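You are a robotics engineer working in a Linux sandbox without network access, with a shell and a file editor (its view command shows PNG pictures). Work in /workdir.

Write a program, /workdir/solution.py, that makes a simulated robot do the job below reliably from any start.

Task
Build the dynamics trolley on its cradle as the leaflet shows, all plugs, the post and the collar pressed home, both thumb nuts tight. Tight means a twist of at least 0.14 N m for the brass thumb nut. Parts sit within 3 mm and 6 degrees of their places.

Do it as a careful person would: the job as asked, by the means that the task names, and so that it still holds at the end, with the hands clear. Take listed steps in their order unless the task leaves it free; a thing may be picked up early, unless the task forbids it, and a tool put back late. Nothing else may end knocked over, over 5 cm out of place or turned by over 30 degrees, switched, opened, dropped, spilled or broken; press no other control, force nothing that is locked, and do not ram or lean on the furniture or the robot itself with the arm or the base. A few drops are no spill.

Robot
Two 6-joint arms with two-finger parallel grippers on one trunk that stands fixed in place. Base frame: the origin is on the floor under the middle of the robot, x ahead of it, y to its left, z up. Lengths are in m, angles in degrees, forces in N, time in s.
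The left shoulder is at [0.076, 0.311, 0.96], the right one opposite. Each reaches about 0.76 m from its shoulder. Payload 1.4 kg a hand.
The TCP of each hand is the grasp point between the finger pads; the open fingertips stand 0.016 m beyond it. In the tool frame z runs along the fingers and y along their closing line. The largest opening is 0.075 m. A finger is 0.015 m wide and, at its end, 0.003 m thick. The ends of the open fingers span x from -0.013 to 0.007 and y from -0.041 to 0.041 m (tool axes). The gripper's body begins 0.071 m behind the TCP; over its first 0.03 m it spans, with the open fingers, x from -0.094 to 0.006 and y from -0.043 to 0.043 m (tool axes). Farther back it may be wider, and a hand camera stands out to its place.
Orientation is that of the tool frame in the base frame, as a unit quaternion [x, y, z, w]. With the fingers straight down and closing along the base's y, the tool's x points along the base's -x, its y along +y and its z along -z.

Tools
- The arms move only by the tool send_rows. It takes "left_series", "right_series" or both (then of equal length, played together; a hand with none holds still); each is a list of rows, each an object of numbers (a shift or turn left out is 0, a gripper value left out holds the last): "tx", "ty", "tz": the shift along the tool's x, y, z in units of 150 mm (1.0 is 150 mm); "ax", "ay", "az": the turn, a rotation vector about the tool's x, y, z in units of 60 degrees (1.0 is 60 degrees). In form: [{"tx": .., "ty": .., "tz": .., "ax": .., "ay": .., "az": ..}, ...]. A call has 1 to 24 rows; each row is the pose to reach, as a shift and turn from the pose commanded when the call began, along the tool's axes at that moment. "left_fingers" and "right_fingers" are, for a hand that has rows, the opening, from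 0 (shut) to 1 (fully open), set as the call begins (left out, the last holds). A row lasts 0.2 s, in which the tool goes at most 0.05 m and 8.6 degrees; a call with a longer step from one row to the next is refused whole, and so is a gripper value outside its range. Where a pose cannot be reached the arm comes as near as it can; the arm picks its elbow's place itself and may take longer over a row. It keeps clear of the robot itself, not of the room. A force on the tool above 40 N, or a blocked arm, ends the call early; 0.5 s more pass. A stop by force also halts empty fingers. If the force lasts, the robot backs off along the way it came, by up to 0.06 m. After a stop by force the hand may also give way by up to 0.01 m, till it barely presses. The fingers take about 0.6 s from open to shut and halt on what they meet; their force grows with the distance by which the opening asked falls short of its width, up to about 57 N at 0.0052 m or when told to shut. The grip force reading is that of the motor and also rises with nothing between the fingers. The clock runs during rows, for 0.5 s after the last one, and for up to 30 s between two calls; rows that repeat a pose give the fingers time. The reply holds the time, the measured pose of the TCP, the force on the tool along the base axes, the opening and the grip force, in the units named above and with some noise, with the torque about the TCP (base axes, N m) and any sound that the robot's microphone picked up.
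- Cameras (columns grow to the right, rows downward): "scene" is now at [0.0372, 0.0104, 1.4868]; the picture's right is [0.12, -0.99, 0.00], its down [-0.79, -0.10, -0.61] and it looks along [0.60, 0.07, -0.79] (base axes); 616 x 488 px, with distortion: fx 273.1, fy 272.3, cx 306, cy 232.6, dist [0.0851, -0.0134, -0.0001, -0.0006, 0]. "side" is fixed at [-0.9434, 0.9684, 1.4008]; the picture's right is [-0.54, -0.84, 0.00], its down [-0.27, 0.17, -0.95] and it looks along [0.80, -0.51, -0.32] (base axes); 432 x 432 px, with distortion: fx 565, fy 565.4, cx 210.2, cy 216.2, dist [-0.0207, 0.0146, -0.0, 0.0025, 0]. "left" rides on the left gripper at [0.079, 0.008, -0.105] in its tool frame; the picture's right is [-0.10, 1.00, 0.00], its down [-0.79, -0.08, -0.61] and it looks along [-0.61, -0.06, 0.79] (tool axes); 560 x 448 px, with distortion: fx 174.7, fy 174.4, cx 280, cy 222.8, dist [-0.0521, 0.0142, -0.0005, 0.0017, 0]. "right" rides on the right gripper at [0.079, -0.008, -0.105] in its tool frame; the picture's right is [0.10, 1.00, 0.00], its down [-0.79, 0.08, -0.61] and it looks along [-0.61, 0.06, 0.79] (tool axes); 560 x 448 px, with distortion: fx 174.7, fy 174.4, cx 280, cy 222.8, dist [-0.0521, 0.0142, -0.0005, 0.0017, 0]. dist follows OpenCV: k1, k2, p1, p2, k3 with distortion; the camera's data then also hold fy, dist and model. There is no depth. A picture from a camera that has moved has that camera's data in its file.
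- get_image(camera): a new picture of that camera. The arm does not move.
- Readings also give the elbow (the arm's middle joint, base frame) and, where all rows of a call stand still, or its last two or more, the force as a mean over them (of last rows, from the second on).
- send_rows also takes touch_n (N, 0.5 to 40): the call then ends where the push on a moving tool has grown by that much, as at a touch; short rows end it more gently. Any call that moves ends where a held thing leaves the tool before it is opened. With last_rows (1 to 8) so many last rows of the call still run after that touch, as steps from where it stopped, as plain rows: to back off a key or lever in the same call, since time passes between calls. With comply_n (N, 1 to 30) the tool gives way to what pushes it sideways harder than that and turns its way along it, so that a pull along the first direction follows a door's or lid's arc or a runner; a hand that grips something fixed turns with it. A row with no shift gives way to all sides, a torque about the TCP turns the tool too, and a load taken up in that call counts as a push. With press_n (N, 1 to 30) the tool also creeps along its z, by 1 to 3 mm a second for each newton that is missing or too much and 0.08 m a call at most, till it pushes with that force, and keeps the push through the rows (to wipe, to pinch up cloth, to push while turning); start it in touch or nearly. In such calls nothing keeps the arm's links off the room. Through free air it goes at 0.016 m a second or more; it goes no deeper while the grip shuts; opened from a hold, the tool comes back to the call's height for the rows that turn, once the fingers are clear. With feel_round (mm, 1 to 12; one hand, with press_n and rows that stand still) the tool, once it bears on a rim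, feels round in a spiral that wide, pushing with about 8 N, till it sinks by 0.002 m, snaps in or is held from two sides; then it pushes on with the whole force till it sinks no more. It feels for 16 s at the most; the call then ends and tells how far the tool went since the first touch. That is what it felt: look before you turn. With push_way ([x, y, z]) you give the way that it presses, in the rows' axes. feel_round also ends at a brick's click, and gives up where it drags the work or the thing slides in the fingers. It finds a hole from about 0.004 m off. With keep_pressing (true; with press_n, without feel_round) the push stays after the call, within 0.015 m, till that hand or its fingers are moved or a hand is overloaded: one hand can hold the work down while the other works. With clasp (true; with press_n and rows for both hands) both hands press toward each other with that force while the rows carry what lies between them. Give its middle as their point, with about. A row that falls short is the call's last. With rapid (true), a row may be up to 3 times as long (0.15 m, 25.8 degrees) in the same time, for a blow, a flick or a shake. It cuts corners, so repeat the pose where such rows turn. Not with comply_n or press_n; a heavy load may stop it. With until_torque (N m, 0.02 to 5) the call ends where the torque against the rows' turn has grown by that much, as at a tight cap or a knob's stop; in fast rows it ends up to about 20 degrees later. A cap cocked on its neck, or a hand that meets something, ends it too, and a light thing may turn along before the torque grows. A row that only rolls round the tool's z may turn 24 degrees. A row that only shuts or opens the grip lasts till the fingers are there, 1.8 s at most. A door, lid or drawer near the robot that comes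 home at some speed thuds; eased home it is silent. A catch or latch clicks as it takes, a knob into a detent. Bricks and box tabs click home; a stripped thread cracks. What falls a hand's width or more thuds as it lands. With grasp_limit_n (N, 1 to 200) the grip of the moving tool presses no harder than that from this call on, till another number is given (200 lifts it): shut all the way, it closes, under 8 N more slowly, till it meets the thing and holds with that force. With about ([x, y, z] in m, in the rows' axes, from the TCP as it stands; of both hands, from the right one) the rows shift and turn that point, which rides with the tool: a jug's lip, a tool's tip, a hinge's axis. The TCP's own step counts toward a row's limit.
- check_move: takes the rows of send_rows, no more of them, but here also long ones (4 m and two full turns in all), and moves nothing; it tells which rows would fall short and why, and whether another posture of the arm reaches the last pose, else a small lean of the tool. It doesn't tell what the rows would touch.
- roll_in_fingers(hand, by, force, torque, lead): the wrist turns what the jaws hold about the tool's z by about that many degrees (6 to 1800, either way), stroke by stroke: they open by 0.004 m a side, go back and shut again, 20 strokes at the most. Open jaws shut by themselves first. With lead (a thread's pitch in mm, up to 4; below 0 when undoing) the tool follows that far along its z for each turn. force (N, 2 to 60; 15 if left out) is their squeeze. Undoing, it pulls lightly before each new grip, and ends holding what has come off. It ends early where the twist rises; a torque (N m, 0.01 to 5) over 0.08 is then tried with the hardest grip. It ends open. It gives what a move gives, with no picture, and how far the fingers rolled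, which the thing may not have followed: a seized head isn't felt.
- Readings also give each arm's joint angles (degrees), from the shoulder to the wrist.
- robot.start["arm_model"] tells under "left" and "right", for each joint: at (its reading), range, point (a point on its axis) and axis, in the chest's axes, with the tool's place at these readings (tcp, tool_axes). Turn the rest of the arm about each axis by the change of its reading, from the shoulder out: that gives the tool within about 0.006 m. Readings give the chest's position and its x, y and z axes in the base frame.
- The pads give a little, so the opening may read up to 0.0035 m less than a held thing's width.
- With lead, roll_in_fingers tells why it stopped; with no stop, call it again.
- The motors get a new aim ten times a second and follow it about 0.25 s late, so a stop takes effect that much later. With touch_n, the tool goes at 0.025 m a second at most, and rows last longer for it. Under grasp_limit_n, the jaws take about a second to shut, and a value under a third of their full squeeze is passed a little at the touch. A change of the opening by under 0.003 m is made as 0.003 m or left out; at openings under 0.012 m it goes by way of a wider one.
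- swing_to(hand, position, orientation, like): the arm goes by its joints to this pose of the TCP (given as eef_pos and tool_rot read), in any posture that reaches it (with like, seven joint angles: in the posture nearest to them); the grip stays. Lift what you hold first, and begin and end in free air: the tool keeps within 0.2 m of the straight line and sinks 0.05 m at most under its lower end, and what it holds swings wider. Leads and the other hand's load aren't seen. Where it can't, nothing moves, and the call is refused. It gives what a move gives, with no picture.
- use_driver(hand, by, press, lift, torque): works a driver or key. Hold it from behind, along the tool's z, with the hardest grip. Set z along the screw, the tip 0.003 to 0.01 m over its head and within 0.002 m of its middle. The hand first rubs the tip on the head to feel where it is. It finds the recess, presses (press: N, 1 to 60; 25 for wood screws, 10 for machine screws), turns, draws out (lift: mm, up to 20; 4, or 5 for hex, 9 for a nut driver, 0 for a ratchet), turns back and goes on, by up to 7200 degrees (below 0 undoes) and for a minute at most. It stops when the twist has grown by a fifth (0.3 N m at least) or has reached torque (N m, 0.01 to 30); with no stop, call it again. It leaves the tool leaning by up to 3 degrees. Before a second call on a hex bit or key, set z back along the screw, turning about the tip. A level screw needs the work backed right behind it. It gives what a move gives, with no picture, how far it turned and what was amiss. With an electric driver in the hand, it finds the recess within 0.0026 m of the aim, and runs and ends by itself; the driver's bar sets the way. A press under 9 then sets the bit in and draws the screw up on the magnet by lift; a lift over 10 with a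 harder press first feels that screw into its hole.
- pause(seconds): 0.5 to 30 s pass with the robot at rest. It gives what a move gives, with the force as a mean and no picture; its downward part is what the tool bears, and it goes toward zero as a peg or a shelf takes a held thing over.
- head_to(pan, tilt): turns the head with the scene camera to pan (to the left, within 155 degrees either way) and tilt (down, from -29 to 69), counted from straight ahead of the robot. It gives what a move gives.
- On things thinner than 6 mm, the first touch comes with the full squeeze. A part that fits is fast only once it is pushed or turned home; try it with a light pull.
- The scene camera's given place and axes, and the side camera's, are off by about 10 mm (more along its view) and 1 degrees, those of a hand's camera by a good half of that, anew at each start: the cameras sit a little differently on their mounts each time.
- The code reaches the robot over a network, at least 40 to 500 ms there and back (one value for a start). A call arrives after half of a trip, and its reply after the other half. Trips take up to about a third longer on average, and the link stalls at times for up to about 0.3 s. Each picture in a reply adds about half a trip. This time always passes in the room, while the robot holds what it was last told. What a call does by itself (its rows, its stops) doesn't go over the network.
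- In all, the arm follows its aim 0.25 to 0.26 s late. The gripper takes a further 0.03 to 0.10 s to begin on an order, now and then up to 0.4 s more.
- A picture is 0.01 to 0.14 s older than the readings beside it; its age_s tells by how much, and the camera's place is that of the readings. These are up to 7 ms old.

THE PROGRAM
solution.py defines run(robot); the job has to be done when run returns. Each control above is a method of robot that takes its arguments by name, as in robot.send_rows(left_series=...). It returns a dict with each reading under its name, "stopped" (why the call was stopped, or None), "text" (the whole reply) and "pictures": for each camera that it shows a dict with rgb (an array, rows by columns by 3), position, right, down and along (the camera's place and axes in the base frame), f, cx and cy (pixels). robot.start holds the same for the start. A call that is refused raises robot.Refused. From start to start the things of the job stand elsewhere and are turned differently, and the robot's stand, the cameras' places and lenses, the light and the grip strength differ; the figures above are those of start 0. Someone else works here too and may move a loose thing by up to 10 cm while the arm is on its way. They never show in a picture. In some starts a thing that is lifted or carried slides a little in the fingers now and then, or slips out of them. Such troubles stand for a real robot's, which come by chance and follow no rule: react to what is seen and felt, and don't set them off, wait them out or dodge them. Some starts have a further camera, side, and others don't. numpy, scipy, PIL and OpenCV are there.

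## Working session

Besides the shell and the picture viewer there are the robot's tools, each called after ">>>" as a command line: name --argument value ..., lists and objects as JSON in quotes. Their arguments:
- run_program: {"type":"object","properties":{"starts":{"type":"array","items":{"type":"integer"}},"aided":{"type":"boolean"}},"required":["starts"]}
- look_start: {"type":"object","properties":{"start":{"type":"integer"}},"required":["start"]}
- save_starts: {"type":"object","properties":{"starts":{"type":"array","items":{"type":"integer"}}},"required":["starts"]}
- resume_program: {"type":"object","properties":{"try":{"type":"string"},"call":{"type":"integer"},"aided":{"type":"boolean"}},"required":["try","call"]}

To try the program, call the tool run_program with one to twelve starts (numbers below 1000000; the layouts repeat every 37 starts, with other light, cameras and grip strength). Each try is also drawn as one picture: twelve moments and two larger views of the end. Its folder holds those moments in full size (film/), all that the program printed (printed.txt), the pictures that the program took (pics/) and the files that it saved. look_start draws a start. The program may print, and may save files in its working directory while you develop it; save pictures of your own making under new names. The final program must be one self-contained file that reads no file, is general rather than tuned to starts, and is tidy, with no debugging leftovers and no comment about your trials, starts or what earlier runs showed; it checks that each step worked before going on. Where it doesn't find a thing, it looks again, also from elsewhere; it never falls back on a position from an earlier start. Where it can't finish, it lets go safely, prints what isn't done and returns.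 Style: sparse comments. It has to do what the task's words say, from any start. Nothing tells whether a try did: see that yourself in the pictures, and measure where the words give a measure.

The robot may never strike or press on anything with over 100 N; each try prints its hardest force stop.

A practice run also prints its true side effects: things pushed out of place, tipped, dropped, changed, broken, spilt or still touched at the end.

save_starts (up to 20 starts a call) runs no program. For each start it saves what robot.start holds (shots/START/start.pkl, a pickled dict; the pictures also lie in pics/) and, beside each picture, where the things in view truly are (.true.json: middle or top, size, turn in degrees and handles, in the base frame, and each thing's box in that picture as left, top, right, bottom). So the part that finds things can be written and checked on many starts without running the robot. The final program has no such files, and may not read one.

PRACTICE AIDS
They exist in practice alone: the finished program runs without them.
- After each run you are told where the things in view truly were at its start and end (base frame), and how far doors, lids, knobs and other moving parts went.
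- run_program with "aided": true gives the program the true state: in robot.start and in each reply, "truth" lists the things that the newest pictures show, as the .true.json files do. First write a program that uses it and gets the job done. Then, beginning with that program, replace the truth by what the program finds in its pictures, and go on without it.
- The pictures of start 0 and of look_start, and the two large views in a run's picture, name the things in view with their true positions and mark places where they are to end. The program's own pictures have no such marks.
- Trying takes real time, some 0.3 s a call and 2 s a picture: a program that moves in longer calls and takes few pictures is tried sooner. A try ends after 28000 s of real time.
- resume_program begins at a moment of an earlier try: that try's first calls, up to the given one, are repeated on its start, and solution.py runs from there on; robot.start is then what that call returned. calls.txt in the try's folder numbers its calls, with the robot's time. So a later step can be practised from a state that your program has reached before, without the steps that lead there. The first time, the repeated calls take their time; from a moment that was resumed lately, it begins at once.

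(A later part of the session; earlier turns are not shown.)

```bash
cd /workdir && sed -n 276,320p src/j_build.py; cat src/l_run.py
```

```text
            self.belief.restore(before)
            guess = at(z=10) @ turn(EY, swing) @ at(z=-10) @ card.local, spread((3, 0.1, 3), (0.2, 7, 0.2))
            fits.append((self.locate(card, eyes, [guess], hand.pose) - 0.001 * abs(swing), self.belief.save()))
        self.belief.restore(max(fits, key=lambda fit: fit[0])[1])
        self.study(eyes, card)

    def offset(self, part):
        """The part's shift off its seat along the world's axes, and its angle to it."""
        seats = part.carrier.pose @ part.place @ part.kind.same
        seat = seats[np.argmax((seats[:, :3, :3] * part.pose[:3, :3]).sum((1, 2)))]
        turned = rotvec(seat[:3, :3].T @ part.pose[:3, :3])
        return part.pose[:3, 3] - seat[:3, 3], np.degrees(norm(turned[:2] if part.kind.round else turned))

    def height(self, part):
        return self.offset(part)[0][2]

    def lengthwise(self, part):
        return abs(self.offset(part)[0] @ part.carrier.pose[:3, 0])

    def is_started(self, part):
        shift, degrees = self.offset(part)
        return norm(shift[:2]) < 3 and degrees < 12 and shift[2] < part.travel - 2.3

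    def is_home(self, part):
        shift, degrees = self.offset(part)
        if part.kind.thin and self.lengthwise(part) > 2.3:
            return False
        return norm(shift[:2]) < 4 and degrees < 6 and shift[2] < (1.5 if part.kind.pressed else 3)

    def release(self, part):
        hand = self.holder(part)
        part.attach(part.carrier)
        self.let_go(hand)

    def insert(self, part):
        """Carries a held part to its seat and works it in; returns the hands that have it in view."""
        hand, grip = self.holder(part), self.grip_on(part)
        stand = Stand(self, hand, part, part.carrier.pose @ part.place, grip.pose[None], np.array([grip.width]), part.travel + 10, 1, True)
        cost, tool = stand.best(0)
        if cost == np.inf:
            raise Trouble(f'the {part.name} cannot be set in with this grip')
        part.place = inv(part.carrier.pose) @ tool @ part.local
        self.travel(hand, at(z=part.travel + 17) @ tool)
        eyes = [hand] + self.watch(hand, part, tool, self.family(part.carrier))
        self.study(eyes, part, *self.family(self.cradle))
class Builder(Turner):
    """Works through the leaflet and deals with what goes wrong."""

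    ATTEMPTS = 9

    def __init__(self, robot):
        super().__init__(robot)
        self.todo = list(STEPS)

    def pick_up(self, part, whim):
        """Takes a part in hand; returns the grips that bring it to its seat."""
        if part.kind.thin and part.parent is self.knob.parent:
            self.draw_near(part, whim)
        _, grips = self.plan(part, None, whim)
        if grips is None:
            raise Trouble(f'no grip brings the {part.name} to its place')
        self.grasp(part, grips[0])
        return grips

    def pass_card(self, card, whim):
        """Passes the card from hand to hand till it can be set in, with a good look before each step."""
        for _ in range(5):
            self.examine(card)
            _, grips = self.plan(card, self.grip_on(card), whim)
            if grips is None:
                break
            if len(grips) > 1:
                self.hand_over(card, grips[1])
            if len(grips) < 3:
                return
        raise Trouble('no grip brings the card to its place')

    def bring(self, part, attempt):
        """Takes a part from wherever it is to its seat; returns the hands that have it in view."""
        whim, grips = 0.5 * min(attempt, 3), None
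        if self.holder(part) and not part.kind.thin:
            if attempt % 3 != 2:
                _, grips = self.plan(part, self.grip_on(part), whim)
            if grips is None:
                self.set_down(part)
        if part.snapped or part.stuck:
            return []
        if not self.holder(part):
            if attempt or not part.found:
                eye = self.refind(part)
                if self.is_home(part) or part.kind.pressed and self.is_started(part):
                    return [eye]
            grips = self.pick_up(part, whim)
        if part.kind.thin and (grips is None or len(grips) > 1):
            self.pass_card(part, whim)
        else:
            for grip in grips[1:]:
                self.hand_over(part, grip)
        eyes = self.insert(part)
        self.release(part)
        return eyes

    def come_to_rest(self, hand):
        part = hand.held
        if part and part.parent is not hand:
            hand.held = None
        elif part and not self.grips_something(hand):
            hand.held = None
            self.lose(part, hand.pose[:3, 3])
        self.relax(hand)
        if not hand.synced:
            self.swing(hand, hand.q + hand.bias)

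    def get_clear(self, hand):
        other, part = self.other(hand), hand.held
        if not part and other.held and norm(hand.pose[:3, 3] - other.pose[:3, 3]) < 150:
            self.back_off(hand, other.held)
        elif part and (part.snapped or part.stuck or part.kind.pressed and self.is_started(part)):
            self.release(part)
        elif self.clearance(hand, [hand.q], 10)[0] < 10:
            if part:
                self.draw_out(part)
                self.slide(hand, at(z=part.travel + 10) @ hand.pose, 6, free=False)
            else:
                self.let_go(hand)

    def withdraw(self):
        """Gets both hands into free air, whatever they were doing."""
        loaded_first = sorted(self.hands, key=lambda hand: -norm(hand.aim - hand.q))
        empty_first = sorted(self.hands, key=lambda hand: hand.held is not None)
        for action, hands in ((self.come_to_rest, loaded_first), (self.get_clear, empty_first)):
            for hand in hands:
                with contextlib.suppress(Trouble):
                    action(hand)

    def persist(self, what, action):
        """Calls an action with the number of the attempt till it works."""
        for attempt in range(self.ATTEMPTS):
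            try:
                if attempt:
                    self.withdraw()
                return action(attempt)
            except FAULTS as trouble:
                print(f'{what.capitalize()}, attempt {attempt + 1}: {trouble}.')
        raise Trouble(f'{what} failed')

    def lean(self, card):
        """Lets the card go in a little aslant, as its slot allows, if the arms are too short to hold it upright there."""
        poses, widths, costs, _ = card.kind.grips
        for degrees, hand in itertools.product((0, 1.5, -1.5, 3, -3, 4.5, -4.5), self.hands):
            stand = Stand(self, hand, card, card.carrier.pose @ card.place @ turn(EX, degrees), poses, widths, card.travel + 18, 1)
            stand.costs[stand.room < 4] = np.inf
            if len(stand.choice(costs, 6)) == 6:
                card.place = card.place @ turn(EX, degrees)
                return

    def mount(self, name, carrier, place, travel):
        part = self.current = min((p for p in self.parts if p.name == name and not p.seated), key=lambda p: not p.found)
        part.carrier, part.place, part.travel = next(b for b in self.things if b.name == carrier), place, travel

        if part.kind.thin:
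            self.lean(part)

        def fit(attempt):
            eyes = self.bring(part, attempt) if not part.seated else []
            if not part.seated:
                self.confirm(part, eyes, attempt > 2)
            for eye in eyes[1:]:
                self.travel(eye, eye.home)

        self.persist(f'fitting the {name}', fit)
        if name == 'nut':
            self.persist('tightening the nut', lambda attempt: self.tighten(part))
        if name == 'clip':
            # A plug can snap in a little aslant, which would show on the card.
            self.persist('pressing the clip flat', lambda attempt: attempt > 1 or self.poke(part, attempt))

    def build(self):
        self.persist('looking round', lambda attempt: self.survey())
        while self.todo:
            self.mount(*self.todo[0])
            del self.todo[0]
        self.persist('putting the board back', self.put_back)
        self.persist('parking the hands', lambda attempt: self.park())

    def give_up(self):
        """Lays down what is held and takes the hands away, as far as that can be done."""
        def lay_down():
            for part in filter(self.holder, self.parts):
                self.set_down(part)

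        for action in (self.withdraw, lay_down, self.put_back, self.park):
            try:
                action()
            except FAULTS as trouble:
                print(f'While clearing away: {trouble}.')


def run(robot):
    builder = Builder(robot)
    try:
        builder.build()
    except Trouble as trouble:
        builder.give_up()
        print(f'Stopped: {trouble}. Not done:', ', '.join(name for name, *_ in builder.todo) or 'parking the hands')
    else:
        print('The trolley is built.')
```

```bash
cd /workdir && cat src/g_cell.py src/f_hand.py
```

```text
class Trouble(Exception):
    """A step did not work as meant."""


FAULTS = Trouble, ArithmeticError, ValueError, cv2.error


class Cell:
    """The robot and what it knows of the table: looking, clearances and moves."""

    def __init__(self, robot):
        self.robot, self.belief = robot, Belief()
        self.hands = [Hand(self.belief, name, robot.start) for name in HANDS]
        top, others = room_shapes(520, 0)
        self.table = Body(self.belief, 'table', top, None, at(z=TABLE), spread((0, 0, 1.5), 0))
        self.room = Body(self.belief, 'room', others, None, np.eye(4), np.zeros(6))
        self.head = Body(self.belief, 'scene', None, None, np.eye(4), np.zeros(6))
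        self.things, self.current = [], None

    def other(self, hand):
        return self.hands[hand is self.hands[0]]

    def bodies(self):
        return self.hands + self.things + [self.table, self.room]

    def take_picture(self, hand):
        name = hand.name if hand else 'scene'
        picture = Picture(self.robot.get_image(camera=name)['pictures'][name])
        if hand:
            hand.moved_to(hand.chain.solve(picture.stated @ inv(hand.mount)))
            hand.picture = picture
        return picture

    def look(self, hand, *wanted):
        """Takes a picture with a hand's camera; returns how well each wanted body shows in it."""
        picture = self.take_picture(hand)
        if not hand.held and hand.opening > 20:
            self.belief.fit(picture, hand.camera, self.bodies(), [hand])
        return self.belief.see(picture, hand.camera, self.bodies(), wanted)

    def gaps(self, tools, points, limit, ignore=(), only=None):
        """For each tool pose, the least distance of points in its frame to the things around."""
        world = apply(tools, points)
        best = np.full(world.shape[:-2], float(limit))
        low, high = world.reshape(-1, 3).min(0), world.reshape(-1, 3).max(0)
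        for body in self.things + [self.table, self.room] if only is None else only:
            if body not in ignore and body.parent not in self.hands:
                T = body.pose
                corners = apply(T, body.shape.corners)
                if (corners.min(0) - limit < high).all() and (corners.max(0) + limit > low).all():
                    best = np.minimum(best, body.shape.distance(apply(inv(T), world), limit).min(-1))
        return best

    def load_points(self, hand):
        points = hand_points(hand.name, hand.opening)
        return np.vstack([points, apply(hand.held.local, hand.held.shape.skin(5))]) if hand.held else points

    def arms_gap(self, hand, q, other_q, limit, links_only=False):
        """The least distance between the two arms, with what they hold."""
        other = self.other(hand)
        mine, theirs = hand.spheres(q), other.spheres(other_q)
        T, U = hand.pose_at(q), other.pose_at(other_q)
        best = min(limit, norm(mine[:, None] - theirs).min() - 84)
        for arm, tool, balls in ((hand, T, theirs), (other, U, mine)):
            best = min(best, arm.shape.distance(apply(inv(tool), balls), limit + 42).min() - 42)
        if not links_only and norm(T[:3, 3] - U[:3, 3]) < 480:
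            points = apply(inv(U) @ T, self.load_points(hand))
            best = min(best, other.shape.distance(points, limit).min())
            if other.held:
                best = min(best, other.held.shape.distance(apply(inv(other.held.local), points), limit).min())
        return best

    def clearance(self, hand, path, limit):
        links = self.room.shape.distance(np.array([hand.spheres(q)[4:] for q in path]), limit + 50).min(1) - 50
        return np.minimum(links, self.gaps(np.array([hand.pose_at(q) for q in path]), self.load_points(hand), limit))

    def is_free(self, hand, path, margin):
        """Whether a path keeps a margin to everything, or draws clear of what is closer at its ends."""
        other = self.other(hand).q
        tips = np.array([apply(hand.pose_at(q), [(0, 0, 30), (90, 0, -110), (-90, 0, -80)]) for q in path])
        run = np.r_[0, np.cumsum(norm(np.diff(tips, axis=0)).max(1) + 1e-6)]

        def keeps(gap, limit, spacing):
            along = np.linspace(0, run[-1], int(run[-1] / spacing) + 2)
            gaps = gap(np.array([np.interp(along, run, joint) for joint in path.T]).T, limit)
            ends = np.minimum(gaps[0] + 0.25 * np.maximum(along - 25, 0), gaps[-1] + 0.25 * np.maximum(along[::-1] - 25, 0))
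            return (gaps >= np.minimum(ends, limit) - 1.5).all()

        return (hand.chain.room(path, EASE).min() > min(hand.chain.room(path[0], EASE), 0) - 0.5
                and all(keeps(functools.partial(self.clearance, hand), margin, spacing) for spacing in (40, 9))
                and keeps(lambda qs, limit: np.array([self.arms_gap(hand, q, other, limit) for q in qs]), margin + 10, 22))

    def call(self, control, **arguments):
        try:
            reply = control(**arguments)
        except self.robot.Refused as refusal:
            raise Trouble(f'a move was refused: {refusal}') from None
        if self.current and 'snap' in (reply.get('heard') or ''):
            self.current.snapped = True
        for hand in self.hands:
            hand.read(reply)
        return reply

    def send(self, hand, aims, opening=None, **options):
        """Plays joint aims as rows."""
        if not np.isfinite(aims).all():
            raise Trouble(f'the {hand.name} arm cannot reach')
        scale = np.repeat([150, np.pi / 3], 3)
        if opening is not None:
            hand.asked = float(np.clip(opening, 0, 75))
            options[hand.name + '_fingers'] = hand.asked / 75
        rows, last = [], hand.aim
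        low, high = hand.chain.bounds(21)
        for aim in np.clip(aims, low + 0.005, high - 0.005):
            d = unstep(inv(hand.chain.pose(last)) @ hand.chain.pose(aim))
            count = int(max(norm(d[:3]) / 42, np.degrees(norm(d[3:])) / 7.8)) + 1
            rows += list(np.linspace(last, aim, count + 1)[1:])
            last = aim
        for first in range(0, len(rows), 24):
            back, part = inv(hand.chain.pose(hand.aim)), rows[first:first + 24]
            series = [dict(zip(('tx', 'ty', 'tz', 'ax', 'ay', 'az'), (unstep(back @ hand.chain.pose(q)) / scale).tolist()))
                      for q in part]
            reply = self.call(self.robot.send_rows, **{hand.name + '_series': series}, **options)
            hand.aim = part[-1]
            if reply['stopped']:
                for each in self.hands:
                    each.aim, each.synced = each.q, False
                hand.emptied = 'left the tool' in reply['stopped']
                raise Trouble(f'the {hand.name} arm stopped: {reply["stopped"]}')
            if 'out of reach' in reply['text']:
                hand.synced = False
                raise Trouble(f'the {hand.name} arm fell short')
        return reply

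    def relax(self, hand, opening=None, **options):
        """Takes the load off the joints where they stand, and works the fingers."""
        self.send(hand, [hand.q + hand.bias] * 2, opening, **options)

    def follow(self, hand, path, rest=1, free=True, **options):
        """Draws the joints along a path; in free air their friction is learnt from where they end."""
        before, last = hand.q, path[-2] if len(path) > 1 else hand.q
        if np.abs(path[-1] - last).max() > np.radians(2):
            path = path[:-1] + [last + (path[-1] - last) * share for share in (0.5, 0.75, 0.9, 1)]
        aims = hand.lead(path)
        self.send(hand, aims + aims[-1:] * rest, **options)
        goal = hand.pose_at(path[-1])
        if free and hand.synced and (norm(goal[:3, 3] - hand.pose[:3, 3]) > 20 or angle(goal, hand.pose) > 5):
            hand.synced = False
            raise Trouble(f'the {hand.name} arm is held up')
        pull = (hand.aim - hand.bias - path[-1]) / hand.friction(path[-1])
        moved = (np.abs(pull) > 0.99) & (np.abs(hand.q - before) > np.radians(0.1))
        miss = np.clip(path[-1] - hand.q, -0.008, 0.008) * moved * (free and hand.q[2] > np.radians(48))
        hand.drag = np.clip(hand.drag + 0.15 * miss * pull, 0.001, 0.02)
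        hand.trim = hand.trim + 0.12 * miss

    def slide(self, hand, T, pace=12.0, **options):
        """Moves the tool in a straight line, as far as the arm allows."""
        start = hand.pose
        count = int(max(norm(T[:3, 3] - start[:3, 3]), 3 * angle(start, T)) / pace) + 1
        self.follow(hand, [hand.nearest(blend(start, T, (k + 1) / count)) for k in range(count)], **options)

    def route(self, hand, goal, detours=27, margin=22):
        """A free path of the joints to the goal, or None."""
        def raised(q, height):
            for lift in (height, height / 2, 0):
                T = at(z=lift) @ hand.pose_at(q)
                if lift == 0 or hand.room(T) > 0:
                    return hand.joints(T)

        def backed(q):
            T = hand.pose_at(q) @ at(z=-70)
            return hand.joints(T) if hand.room(T) > 0 else q

        tops = [[raised(hand.q, h), raised(goal, h)] for h in (60, 140)] + [[backed(hand.q), backed(goal)]]
        ways = [[]] + tops + [[a, hand.home, b] for a, b in tops]
        ways += [[tops[k % 3][0], (hand.q + goal + hand.home) / 3 + self.belief.random.normal(0, 0.3, 6), tops[k // 3 % 3][1]]
                 for k in range(detours)]
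        for way in ways:
            path = [hand.q]
            for q in way + [goal]:
                A, B = hand.pose_at(path[-1]), hand.pose_at(q)
                size = max(norm(A[:3, 3] - B[:3, 3]) / 28, angle(A, B) / 6, np.degrees(np.abs(q - path[-1]).max()) / 6)
                path += list(np.linspace(path[-1], q, int(size) + 2)[1:])
            if self.is_free(hand, np.array(path), margin):
                return path[1:]
        return None

    def travel(self, hand, goal, opening=None, shoo=True):
        """Goes to a pose or to joint angles through free air; shoo sends the other arm out of the way if need be."""
        if goal.ndim == 2:
            pose, goal = goal, hand.nearest(goal)
            if norm((hand.pose_at(goal) - pose)[:3, 3]) > 15:
                raise Trouble(f'the {hand.name} arm cannot reach')
        other = self.other(hand)
        path = self.route(hand, goal) if not shoo or self.arms_gap(hand, goal, other.q, 22) >= 22 else None
        if path is None and shoo and np.abs(other.q - other.home).max() > 0.1:
            away = self.route(other, other.home) or self.route(other, other.home, margin=9)
            if away:
                self.follow(other, away)
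            path = self.route(hand, goal)
        path = path or self.route(hand, goal, margin=9)
        if path is None:
            raise Trouble(f'the {hand.name} arm has no free way')
        self.follow(hand, path, opening=opening)
        if not hand.synced and min(self.clearance(hand, [hand.q], 25)[0], self.arms_gap(hand, hand.q, other.q, 25)) >= 20:
            self.swing(hand, goal)

    def swing(self, hand, q):
        """An absolute move, after which the commanded pose is known again."""
        T = hand.chain.pose(q)
        self.call(self.robot.swing_to, hand=hand.name, position=(T[:3, 3] / 1000).tolist(),
                  orientation=Rotation.from_matrix(T[:3, :3]).as_quat().tolist(), like=np.insert(np.degrees(q), 2, 0).tolist())
        hand.aim, hand.synced = q, True

    def settle(self, hand, T, point, slack, tries=7):
        """Creeps to the pose till a point that rides with the tool is within slack; returns the miss in slacks.

        Its miss is counted after the shoulder alone has brought it to the right height."""
        local = apply(inv(T), point)
        for left in range(tries, -1, -1):
            now = hand.pose
            J = hand.jacobian(apply(now, local))
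            weights = np.eye(6)
            weights[:2, 2] = -J[:2, 1] / J[2, 1]
            weights /= slack[:, None]
            miss = weights @ np.r_[point - apply(now, local), rotvec(T[:3, :3] @ now[:3, :3].T)]
            size = max(norm(miss[:2]), np.abs(miss[2:]).max())
            if size < 1 or not left:
                return size
            # Each joint that moves may stick or jump, so as few as possible do.
            options = []
            for use in itertools.product((False, True), repeat=6):
                A = weights @ J * use
                change = np.linalg.solve(A.T @ A + np.eye(6) * 300, A.T @ miss)
                if any(use) and hand.chain.room(hand.q + change, EASE) > min(hand.chain.room(hand.q, EASE), 1) - 0.1:
                    scatter = np.hypot(hand.SCATTER, 0.25 * change)
                    options.append((((miss - A @ change) ** 2).sum() + ((A * scatter) ** 2).sum(), change))
            if not options:
                return size
            self.jog(hand, min(options, key=lambda option: option[0])[1])

    def jog(self, hand, change):
        """Moves joints by a little. Small steps are made as short pulses, which do not overshoot."""
        way, size, before = np.sign(change), np.abs(change), hand.q
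        rest = hand.q + hand.bias
        pulsed = (size < np.radians(0.45)) & (np.arange(6) > 0)
        first = rest + way * (hand.friction(hand.q) + np.where(pulsed, hand.stiction + 1.6 * size, size))
        then = np.where(pulsed, rest + change, first)
        self.send(hand, [np.where(way != 0, aim, hand.aim) for aim in (first, then)])
        short = np.clip(size - (hand.q - before) * way, -0.004, 0.004) * np.abs(way)
        hand.stiction = np.clip(hand.stiction + 0.8 * short * pulsed, -0.003, 0.012)
        hand.drag = np.clip(hand.drag + 0.4 * short * ~pulsed * (short < 0.7 * size), 0.001, 0.02)

    def push_aim(self, hand, force, point):
        load = hand.jacobian(point)[:3].T @ force / hand.STIFFNESS
        return hand.q + hand.bias + load + np.sign(load) * np.minimum(np.abs(load), hand.friction(hand.q))

    def push(self, hand, force, point):
        """Leans on what the hand touches, with a force at a point."""
        goal = self.push_aim(hand, force, point)
        count = int(np.degrees(np.abs(goal - hand.aim).max()) / 4) + 1
        self.send(hand, list(np.linspace(hand.aim, goal, count + 1)[1:]) + [goal])
EASE = 12


class Hand:
    """One arm. Its joints trail their aim by their friction, and they and its base truly stand off their readings."""

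    STIFFNESS = np.array([66, 66, 66, 9.5, 9.5, 9.5]) * 1000
    DRIFT = np.radians([0.17, 0.17, 0.2, 0.4, 0.35, 0.3])
    SCATTER = np.radians([0.07, 0.08, 0.09, 0.07, 0.06, 0.06])

    def __init__(self, belief, name, start):
        self.belief, self.name, self.side = belief, name, 1 if name == 'left' else -1
        self.chain = Chain(start['arm_model'][name], np.array(start['chest position']))
        self.parent, self.local = None, np.zeros(15)
        self.slot = belief.enrol(self, np.r_[np.radians([0.6, 0.8, 0.8, 3.5, 3.5, 3.5]), self.DRIFT, 3.5, 3.5, 3.5])
        # The readings are about right at the fingertips in a middle posture, whatever the joints' errors.
        middle = at(380, 300 * self.side, 830) @ turn(EY, 180)
        self.shifts = np.c_[-self.chain.jacobian(self.chain.solve(middle), middle[:3, 3])[:3], np.zeros((3, 6)), np.eye(3)]
        self.q = np.radians(start[name + '_joint angles'])[self.chain.used]
        self.read(start)
        self.picture = Picture(start['pictures'][name])
        self.mount = inv(self.chain.pose(self.q)) @ self.picture.stated
        self.camera = Body(belief, name, None, self, self.mount, spread((3.5, 3.5, 7), 0.5))
        self.aim, self.synced, self.asked = self.q, False, self.opening
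        self.drag, self.trim = np.radians([0.22, 0.22, 0.17, 0.4, 0.55, 0.6]), np.radians([-0.08, -0.17, -0.1, 0, 0, 0])
        self.stiction = np.radians([0, 0.35, 0.25, 0.15, 0.1, 0.2])
        self.held, self.width, self.emptied, self._cache = None, 0, False, (None, None)
        self.home = self.chain.solve(at(290, 450 * self.side, 980) @ turn(EY, 180))

    @property
    def error(self):
        return self.local[:6] + self.local[6:12]

    @property
    def base(self):
        return at(*self.shifts @ self.local)

    @property
    def pose(self):
        key = np.r_[self.q, self.local]
        if not np.array_equal(key, self._cache[0]):
            self._cache = key, self.pose_at(self.q)
        return self._cache[1]

    @property
    def bias(self):
        """How far off the aim has to lie for the joints to bear no load but what the hand carries."""
        if not self.held or self.held.parent is not self:
            return self.trim
        return self.trim + self.held.kind.weight * self.jacobian(self.held.middle)[2] / self.STIFFNESS

    @property
    def shape(self):
        return hand_shape(self.name, round(self.opening * 4) / 4)

    def loosen(self):
        """Allows for the bending of a loaded arm."""
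        own = self.slot.start + np.arange(6, 12)
        self.belief.cover[own, own] += (2.5 * self.DRIFT) ** 2

    def nudge(self, change):
        self.local = self.local + change

    def twists(self):
        out = np.zeros((6, len(self.belief.cover)))
        out[:, self.slot] = np.c_[np.tile(self.jacobian(np.zeros(3)), 2), np.zeros((6, 3))] + np.eye(6, 3) @ self.shifts
        return out

    def jacobian(self, point):
        return self.chain.jacobian(self.q + self.error, point - self.base[:3, 3])

    def joints(self, T):
        return self.chain.solve(inv(self.base) @ T) - self.error

    def pose_at(self, q):
        return self.base @ self.chain.pose(q + self.error)

    def room(self, T, ease=0):
        return self.chain.room(self.joints(T), ease)

    def nearest(self, T):
        """Joint angles for a pose, or for the nearest one within reach."""
        if self.room(T, EASE) >= 1.5:
            return self.joints(T)

        def miss(q):
            return unstep(inv(T) @ self.pose_at(q)) * np.repeat([1, 120], 3)

        low, high = self.chain.bounds(EASE)
        return least_squares(miss, np.clip(self.q, low + 0.03, high - 0.03), bounds=(low + 0.026, high - 0.026)).x

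    def read(self, reply):
        """Takes a reply's readings; the tool's pose and the elbow refine the rounded joint angles."""
        def value(key):
            return np.array(reply[f'{self.name}_{key}'])

        q = np.radians(value('joint angles'))[self.chain.used]
        T, points, axes = self.chain.frames(q)
        J = self.chain.jacobian(q, T[:3, 3])
        elbow = np.cross(axes, points[2] - points).T * (np.arange(6) < 2)
        gap = np.r_[np.zeros(6), (value('eef_pos') * 1000 - T[:3, 3]) / 0.08, (value('elbow') * 1000 - points[2]) / 0.15,
                    rotvec(Rotation.from_quat(value('tool_rot')).as_matrix() @ T[:3, :3].T) / 9e-4]
        A = np.vstack([np.eye(6) / 6e-4, J[:3] / 0.08, elbow / 0.15, J[3:] / 9e-4])
        self.moved_to(q + np.linalg.lstsq(A, gap, rcond=None)[0])
        self.opening, self.force, self.torque = float(value('opening')) * 1000, value('ft_force'), value('ft_torque')

    def moved_to(self, q):
        """Part of the arm's error changes with its posture, and is forgotten as it moves."""
        keep = np.exp(-np.degrees(np.abs(q - self.q).max()) / 25)
        own, cover = self.slot.start + np.arange(6, 12), self.belief.cover
        cover[own] *= keep
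        cover[:, own] *= keep
        cover[own, own] += (1 - keep ** 2) * self.DRIFT ** 2
        self.q, self.local = q, self.local * np.repeat([1, keep, 1], (6, 6, 3))

    def friction(self, q):
        """How far each joint trails its aim; that grows with the weight it bears."""
        T, points, axes = self.chain.frames(q)
        middles = np.array([points[1:3].mean(0), points[2:4].mean(0), points[4], apply(T, (-30, 0, -100))])
        torques = (np.cross(middles - points[:, None], EZ) * axes[:, None]).sum(2)
        borne = np.arange(4) >= np.array([0, 0, 1, 2, 3, 3])[:, None]
        return self.drag + 0.11 * np.abs(torques * borne @ (9.8, 11.8, 7.8, 8.8)) / self.STIFFNESS

    def lead(self, path):
        """Aims that draw the joints along a path against their friction."""
        aims, last = [], self.q
        pull = np.clip((self.aim - self.bias - self.q) / self.friction(self.q), -1, 1)
        for q in path:
            pull = np.clip(pull + (q - last) / np.radians(0.08), -1, 1)
            aims.append(q + self.bias + pull * self.friction(q))
            last = q
        return aims

    def spheres(self, q):
        """Middles of balls of radius 42 that cover the arm's links."""
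        points = apply(self.base, self.chain.frames(q + self.error)[1])
        return np.vstack([points[0]] + [np.linspace(points[j], points[j + 1], n) for j, n in ((1, 7), (2, 7), (3, 3))])
```

```bash
cd /workdir && cat src/h_find.py
```

```text
class Finder(Cell):
    """Finds the cradle, the boards and the parts."""

    HEAD_POSES = ((0, 52), (20, 48), (-20, 48), (0, 62))

    def __init__(self, robot):
        super().__init__(robot)
        self.kinds, self.parts, self.boards = make_kinds(), [], []
        self.cradle = self.add('cradle', cradle_shape(), self.table, np.eye(4))
        self.chassis = self.add('chassis', chassis_shape(), self.cradle, np.eye(4), (0.6, 0.6, 0.2), (0.1, 0.1, 0.5))
        for extras, places in BOARDS:
            board = self.add('board', Shape(BOARD, *extras), self.table, np.eye(4))
            board.place = None
            self.boards.append(board)
            for name, place in places:
                kind = self.kinds[name]
                part = self.add(name, kind.shape, board, place, (0.6, 0.6, 0.3), (0.4, 0.4, 0.5))
                part.kind, part.turned = kind, 0
                part.seated = part.snapped = part.forced = part.stuck = False
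                self.parts.append(part)
        self.knob = self.add('stand', self.kinds['stand'].shape, self.boards[1], at(0, -25, 22))
        self.knob.kind = self.kinds['stand']

    def add(self, name, shape, parent, local, shift=0, degrees=0):
        body = Body(self.belief, name, shape, parent, local, np.zeros(6))
        body.loosen(spread(shift, degrees))
        body.found = True
        self.things.append(body)
        return body

    def family(self, body):
        return [body] + [member for child in self.things if child.parent is body for member in self.family(child)]

    def park(self):
        for hand in self.hands:
            if np.abs(hand.q - hand.home).max() > 0.1:
                self.travel(hand, hand.home)

    def overview(self, pan, tilt):
        self.call(self.robot.head_to, pan=pan, tilt=tilt)
        picture = self.take_picture(None)
        self.head.put(None, picture.stated, np.zeros(6))
        self.head.loosen(spread((8, 8, 15), 1.0), picture.stated)
        return picture

    def top_view(self, picture, camera, height):
        """Points in a level plane over the table, and their tones as under a neutral light."""
        grid = np.stack(np.meshgrid(np.arange(170, 900, 3.0), np.arange(-800, 800, 3.0), TABLE + height, indexing='ij'), -1)[:, :, 0]
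        local = apply(inv(camera.pose), grid)
        uv = picture.project(local)
        tones, seen = lookup(picture.tones(0.7), uv), picture.inside(uv) & (local[..., 2] > 0)
        middle = seen & (np.abs(grid[..., 0] - 520) < 220) & (np.abs(grid[..., 1]) < 650)
        tones = tones - np.median(tones[middle], 0) + tone(1.07 * np.array(GREY))
        return grid, np.where(seen[..., None], tones, 9)

    @staticmethod
    def spots(grid, likeness, size, count):
        """The middles of the best patches of about that size."""
        score = cv2.GaussianBlur(likeness.astype(np.float32), (0, 0), size / 10)
        for _ in range(count):
            k = np.unravel_index(score.argmax(), score.shape)
            if score[k] > 0.08:
                yield grid[k]
            score[norm(grid - grid[k]) < size] = 0

    def guess(self, picture, camera, body, poses, reach, blur):
        """Tries the body at each pose with level shifts within reach; returns the best scores and shifted poses."""
        bodies, scores, shifted = self.bodies(), np.zeros(len(poses)), list(poses)
        wanted = [bodies.index(b) for b in self.family(body)]
        for n, pose in enumerate(poses):
            body.local = inv(body.parent.pose) @ pose
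            outline = Outline(picture, camera.pose, [(b.shape, b.pose) for b in bodies], wanted, 2.0)
            if len(outline.uv) >= 10:
                pick = self.belief.random.permutation(len(outline.uv))[:160]
                slope = outline.slope[pick, :, :2]
                line = np.linspace(-reach, reach, min(int(reach * np.median(norm(slope)) / blur) * 2 + 3, 31))
                shifts = np.array(list(itertools.product(line, line)))
                uv = outline.uv[pick] + np.einsum('nij,kj->kni', slope, shifts)
                score = (outline.match(uv, blur, 1.2 * blur + 0.5, pick) - 0.15).sum(1) / np.sqrt(len(pick))
                scores[n], shifted[n] = score.max(), at(*shifts[score.argmax()]) @ pose
        body.local = inv(body.parent.pose) @ shifted[scores.argmax()]
        return scores, shifted

    def viewpoints(self, hand, point, distance, aside=-0.3):
        """Tool poses from which the hand's camera sees the point clear of the fingers, the sight lines, and their lengths."""
        heading = np.degrees(np.arctan2(*(point - hand.chain.points[0])[1::-1]))
        yaws = np.array([at(*point) @ turn(EZ, heading + a) for a in range(-100, 101, 20)])
        pitches = np.array([turn(EY, 180 - a) for a in range(-15, 106, 15)])
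        rolls = np.array([turn(EZ, a) for a in range(-120, 121, 30)])
        backs = np.array([at(*-hand.mount[:3, 3] - k * distance * unit(np.array([aside, 0, 1]))) for k in (1, 1.2, 1.45, 1.75, 2.1)])
        tools = (yaws[:, None, None, None] @ pitches[:, None, None] @ rolls[:, None] @ backs).reshape(-1, 4, 4)
        tools = tools[hand.room(tools) > 8]
        if len(tools):
            tools = tools[self.gaps(tools, hand_points(hand.name, hand.opening, False), 25) >= 25]
        sights = point - (tools @ hand.mount)[:, :3, 3]
        return tools, unit(sights), norm(sights)

    def view(self, hand, point, distance, choice=0):
        """Takes the camera to a viewpoint; each choice looks from another side."""
        tools, sights, lengths = self.viewpoints(hand, point, distance)
        costs = 50 * (lengths / distance + sights[:, 2]) + 0.15 * np.degrees(np.abs(hand.joints(tools) - hand.home)[:, 3:]).sum(1)
        for _ in range(choice if len(tools) else 0):
            costs += 100 * (sights @ sights[costs.argmin()] > 0.83)
        for T in tools[np.argsort(costs)]:
            if self.clearance(hand, [hand.joints(T)], 20)[0] >= 20:
                self.travel(hand, T)
                return True
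        return False

    def nearest_hands(self, point):
        return sorted(self.hands, key=lambda hand: norm(hand.chain.points[0] - point))

    def on_table(self):
        return [b for root in [self.cradle] + self.boards + self.parts if root.parent is self.table and root.found for b in self.family(root)]

    def surroundings(self, part):
        root = part
        while root.parent in self.things:
            root = root.parent
        if root is part and part.parent not in self.hands:
            return [b for b in self.on_table() if b is not part and norm(b.pose[:3, 3] - part.pose[:3, 3]) < 300]
        return [b for b in self.family(root) if b is not part]

    def showing(self, part, eyes):
        """How well a part's edges match the last pictures of some hands."""
        bodies, total, count = self.bodies(), 0, 0
        for eye in eyes:
            outline = Outline(eye.picture, eye.camera.pose, [(b.shape, b.pose) for b in bodies], [bodies.index(part)])
            if len(outline.uv):
                share = min(len(outline.uv), 60)
                total, count = total + share * outline.match().mean(), count + share
        return total / (count + 5)

    def locate(self, part, eyes, guesses, frame=None, trust=1):
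        """Fits a part to those pictures from one guess after another, till it shows well.

        A guess is a place and its doubt; trust is put in the first one."""
        before, best = self.belief.save(), (-np.inf, None, None)
        for n, (local, doubt) in enumerate(guesses):
            for order in itertools.permutations(eyes) if n else [eyes]:
                self.belief.restore(before)
                part.local = local
                part.loosen(doubt, frame)
                for eye in order:
                    self.belief.fit(eye.picture, eye.camera, self.bodies(), [part])
                score, jump = self.showing(part, eyes), norm((part.local - local)[:3] @ np.r_[part.shape.centre, 1])
                merit = score - 0.01 * jump - 0.03 * max(jump - 9, 0)
                merit -= 0.16 * trust / len(eyes) + 0.15 * (n > 2) if n else 0.01 * jump
                if merit > best[0]:
                    best = merit, score, self.belief.save()
            if best[0] > (0.63 if n < 2 else 0.2) and (n or trust):
                break
        self.belief.restore(best[2])
        return best[1]

    def find_fixtures(self):
        fixtures = [(self.cradle, BLUE, 45, 150)] + [(board, WOOD, 22, 260) for board in self.boards]
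        for pan, tilt in self.HEAD_POSES:
            picture = self.overview(pan, tilt)
            for body, *_ in fixtures:
                body.local = at(z=-2000)
            for body, colour, height, size in fixtures:
                grid, tones = self.top_view(picture, self.head, height)
                spots = self.spots(grid, likeness(tones, colour), size, 3)
                poses = [at(x, y, TABLE) @ turn(EZ, yaw) for x, y, _ in spots for yaw in range(-138, -40, 6)]
                self.guess(picture, self.head, body, poses, 36, 1.6)
                body.put(self.table, body.local, spread((25, 25, 0.2), (0.05, 0.05, 4)))
            scores = self.belief.see(picture, self.head, self.bodies(), self.on_table())
            if all(scores.get(body, 0) > 0.45 for body, *_ in fixtures):
                self.table.shape, self.room.shape = room_shapes(*self.cradle.pose[:2, 3])
                return scores
        raise Trouble('the cradle and the boards were not found')

    def look_over(self, hand, fixture):
        for choice in range(3):
            self.view(hand, fixture.middle, 270, choice)
            scores = self.look(hand, *self.family(fixture))
            if scores.get(fixture, 0) > 0.45:
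                return scores
        raise Trouble(f'the {hand.name} camera does not show the {fixture.name}')

    def survey(self):
        for hand in self.hands:
            self.swing(hand, hand.q)
        for hand in self.hands:
            self.travel(hand, hand.home)
        seen = self.find_fixtures()
        for hand, board in zip(self.hands, sorted(self.boards, key=lambda b: -b.pose[1, 3])):
            for fixture in (board, self.cradle):
                seen.update((body, max(score, seen.get(body, 0))) for body, score in self.look_over(hand, fixture).items())
            self.travel(hand, hand.home)
        for part in self.parts:
            if seen.get(part, 0) < 0.25:
                self.lose(part)
        for board in self.boards:
            board.place = inv(self.cradle.pose) @ board.pose

    def lose(self, part, near=None):
        """Takes a part out of the known scene; near is where to look for it first."""
        if part.found:
            part.near = part.pose[:3, 3] if near is None else near
        part.put(self.table, at(z=-2000), np.zeros(6))
        part.found = False

    def strange(self, picture, camera, colour):
        """Where on the table a small patch of a colour shows that nothing known explains."""
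        grid, tones = self.top_view(picture, camera, 18)
        eye = camera.pose[:3, 3]
        colours = cast(eye, unit(grid - eye).reshape(-1, 3), [(b.shape, b.pose) for b in self.bodies()])[2].reshape(grid.shape)
        known = tone(cv2.GaussianBlur(np.abs(colours).astype(np.float32), (0, 0), 1))
        way = tone(np.array(colour)) - known
        share = np.clip(((tones - known) * way).sum(-1) / ((way ** 2).sum(-1) + 0.03), 0, 1.3)
        like = np.minimum(share, 1) * np.exp(-0.5 * (norm(tones - known - share[..., None] * way) / 0.2) ** 2)
        over_table = self.table.shape.distance(apply(inv(self.table.pose), grid), 30) < 19
        like = (like * (colours[..., 0] >= 0) * over_table).astype(np.float32)
        return grid, np.maximum(like - cv2.medianBlur((like * 255).astype(np.uint8), 25) / 255, 0)

    def floors(self, spot):
        """The places on the table, or on what stands there, over which the head would see a small thing at that spot."""
        sight = self.head.pose[:3, 3] - spot
        line = spot + np.arange(0, 96, 4.0)[:, None] * sight / sight[2]
        columns = line[:, None] - np.arange(0, 22.0)[:, None] * EZ
        solid = self.gaps(np.eye(4), columns[:, :, None], 1) < 0.5
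        found = [np.r_[spot[:2], self.table.pose[2, 3]]] if not solid[0, :15].any() else []
        for column, hits in zip(columns, solid):
            floor = column[hits.argmax()]
            if hits.argmax() > 4 and all(abs(floor[2] - other[2]) > 5 for other in found):
                found.append(floor)
        return np.array(found[:5] or [np.r_[spot[:2], TABLE + height] for height in (0, 22)])

    def inspect(self, part, spot):
        """Looks at a spot from two sides to see if and how the part lies there."""
        hand, floors, kind = self.nearest_hands(spot)[0], self.floors(spot), part.kind
        poses = [at(*floor) @ turn(EZ, yaw) @ rest for floor in floors for rest in resting_poses(kind)
                 for yaw in range(0, 10 if kind.round and abs(rest[2, 2]) > 0.9 else 360, 10)]
        total, views = 0, []
        for choice in range(2):
            self.lose(part)
            if not self.view(hand, apply(poses[0], kind.shape.centre) if choice else floors.mean(0) + 10 * EZ, 170, choice):
                return False
            self.look(hand, *self.on_table())
            views.append((hand.picture, hand.camera.pose))
            scores, poses = self.guess(hand.picture, hand.camera, part, poses, 5 if choice else 22, 1.0 if choice else 1.6)
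            order = np.argsort(-(total + scores))[:50]
            total, poses = (total + scores)[order], [poses[k] for k in order]
        part.put(self.table, inv(self.table.pose) @ poses[0], spread((2, 2, 0.8), (1.5, 1.5, 5)))
        part.found = self.belief.see(hand.picture, hand.camera, self.bodies(), [part]).get(part, 0) > max(kind.shows + 0.2, 0.3)
        if part.found:
            self.mind_pins(part, views)
        else:
            self.lose(part)
        return part.found

    def mind_pins(self, part, views):
        """A loose plug's block looks the same several ways round. Its shiny pins and eye, which show as faint streaks, tell which."""
        if part.name not in ('keeper', 'tow eye', 'buffer') or part.pose[2, 2] > 0.97:
            return
        shape, turns = part.shape, [np.eye(4), turn(EX, 180)]
        wires = [(middle + z * EZ, EZ) for middle in shape.centres[-4::2] for z in range(-4, 2)]
        if part.name == 'tow eye':
            wires += [(shape.centres[1] + 6 * R[:3, 0], R[:3, 1]) for R in (turn(EZ, a) for a in range(80, 281, 20))]
            turns = [T @ turn(EY, a) for T in turns for a in range(0, 360, 90)]
        places, ways = np.array(wires).swapaxes(0, 1)

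        def evidence(local):
            pose, total = part.parent.pose @ local, 0
            if apply(pose, shape.corners)[:, 2].min() < apply(part.pose, shape.corners)[:, 2].min() - 2:
                return -np.inf
            points, scene = apply(pose, places), [(shape, pose)] + [(b.shape, b.pose) for b in self.things if b is not part]
            for picture, camera in views:
                sights = unit(points - camera[:3, 3])
                body, solid, _ = cast(camera[:3, 3], sights, scene)
                lines = points[:, None] + unit(np.cross(sights, ways @ pose[:3, :3].T))[:, None] * np.arange(-5, 6)[:, None]
                tones = lookup(picture.tones(0.5), picture.project(apply(inv(camera), lines)))[..., 0]
                streaks = np.abs(tones - np.linspace(tones[:, 0], tones[:, -1], 11, axis=1))[:, 2:-2].max(1)
                clear = (body == 0) & (solid > 0) & (np.abs(tones[:, 0] - tones[:, -1]) < 0.3)
                total += (np.minimum(streaks, 0.35) - 0.11) @ clear
            return total

        best = max((part.local @ at(*shape.centres[0]) @ T @ at(*-shape.centres[0]) for T in turns), key=evidence)
        if angle(best, part.local) > 45:
            part.put(part.parent, best, spread((1, 1, 0.6), (1.5, 1.5, 2)))

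    def search(self, part):
        self.lose(part)
        tried = []
        for pan, tilt in self.HEAD_POSES:
            self.park()
            picture = self.overview(pan, tilt)
            self.belief.see(picture, self.head, self.bodies(), self.on_table())
            grid, like = self.strange(picture, self.head, part.kind.colour)
            like *= 0.5 + 0.5 * np.exp(-(norm((grid - part.near)[..., :2]) / 200) ** 4)
            for spot in self.spots(grid, like, 30, 3):
                if all(norm(spot - other) > 15 for other in tried):
                    tried.append(spot)
                    if self.inspect(part, spot):
                        return self.nearest_hands(spot)[0]
        raise Trouble(f'the {part.name} was not found')

    def refind(self, part):
        """Looks from two sides whether a part is about where it should be, and searches for it if not; returns the hand that looked."""
        if part.found:
            part.loosen(spread((3, 3, 2), 5))
            point = part.middle
            hand, scores, views = self.nearest_hands(point)[0], [], []
            for choice in range(2):
                if self.view(hand, point, 170, choice):
                    scores.append(self.look(hand, *self.surroundings(part), part).get(part, 0))
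                    views.append((hand.picture, hand.camera.pose))
            if scores and max(scores) > part.kind.shows + 0.2 and np.mean(scores) > part.kind.shows + 0.08:
                self.mind_pins(part, views)
                return hand
        return self.search(part)


def resting_poses(kind):
    """The ways in which a part can lie on a level surface, with its middle over the origin."""
    hard = [s for s in kind.shape.solids if s.hard]
    middle = np.average([s.corners.mean(0) for s in hard], 0, [s.hull.volume for s in hard])
    planes = Solid(np.vstack([s.corners for s in hard]), None).planes
    heights = -(planes[:, :3] @ middle + planes[:, 3])
    poses, downs = [], []
    for k in np.argsort(heights):
        down = planes[k, :3]
        stable = (planes[:, :3] @ (middle + heights[k] * down) + planes[:, 3]).max() < 0.01
        if stable and all((kind.same[:, :3, :3] @ other @ down).max() < 0.97 for other in downs):
            downs.append(down)
            T = np.eye(4)
            side = unit(np.cross(down, (0.36, 0.48, 0.8)))
            T[:3, :3] = side, np.cross(side, down), -down
            poses.append(at(z=heights[k]) @ T @ at(*-middle))
    return poses
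```

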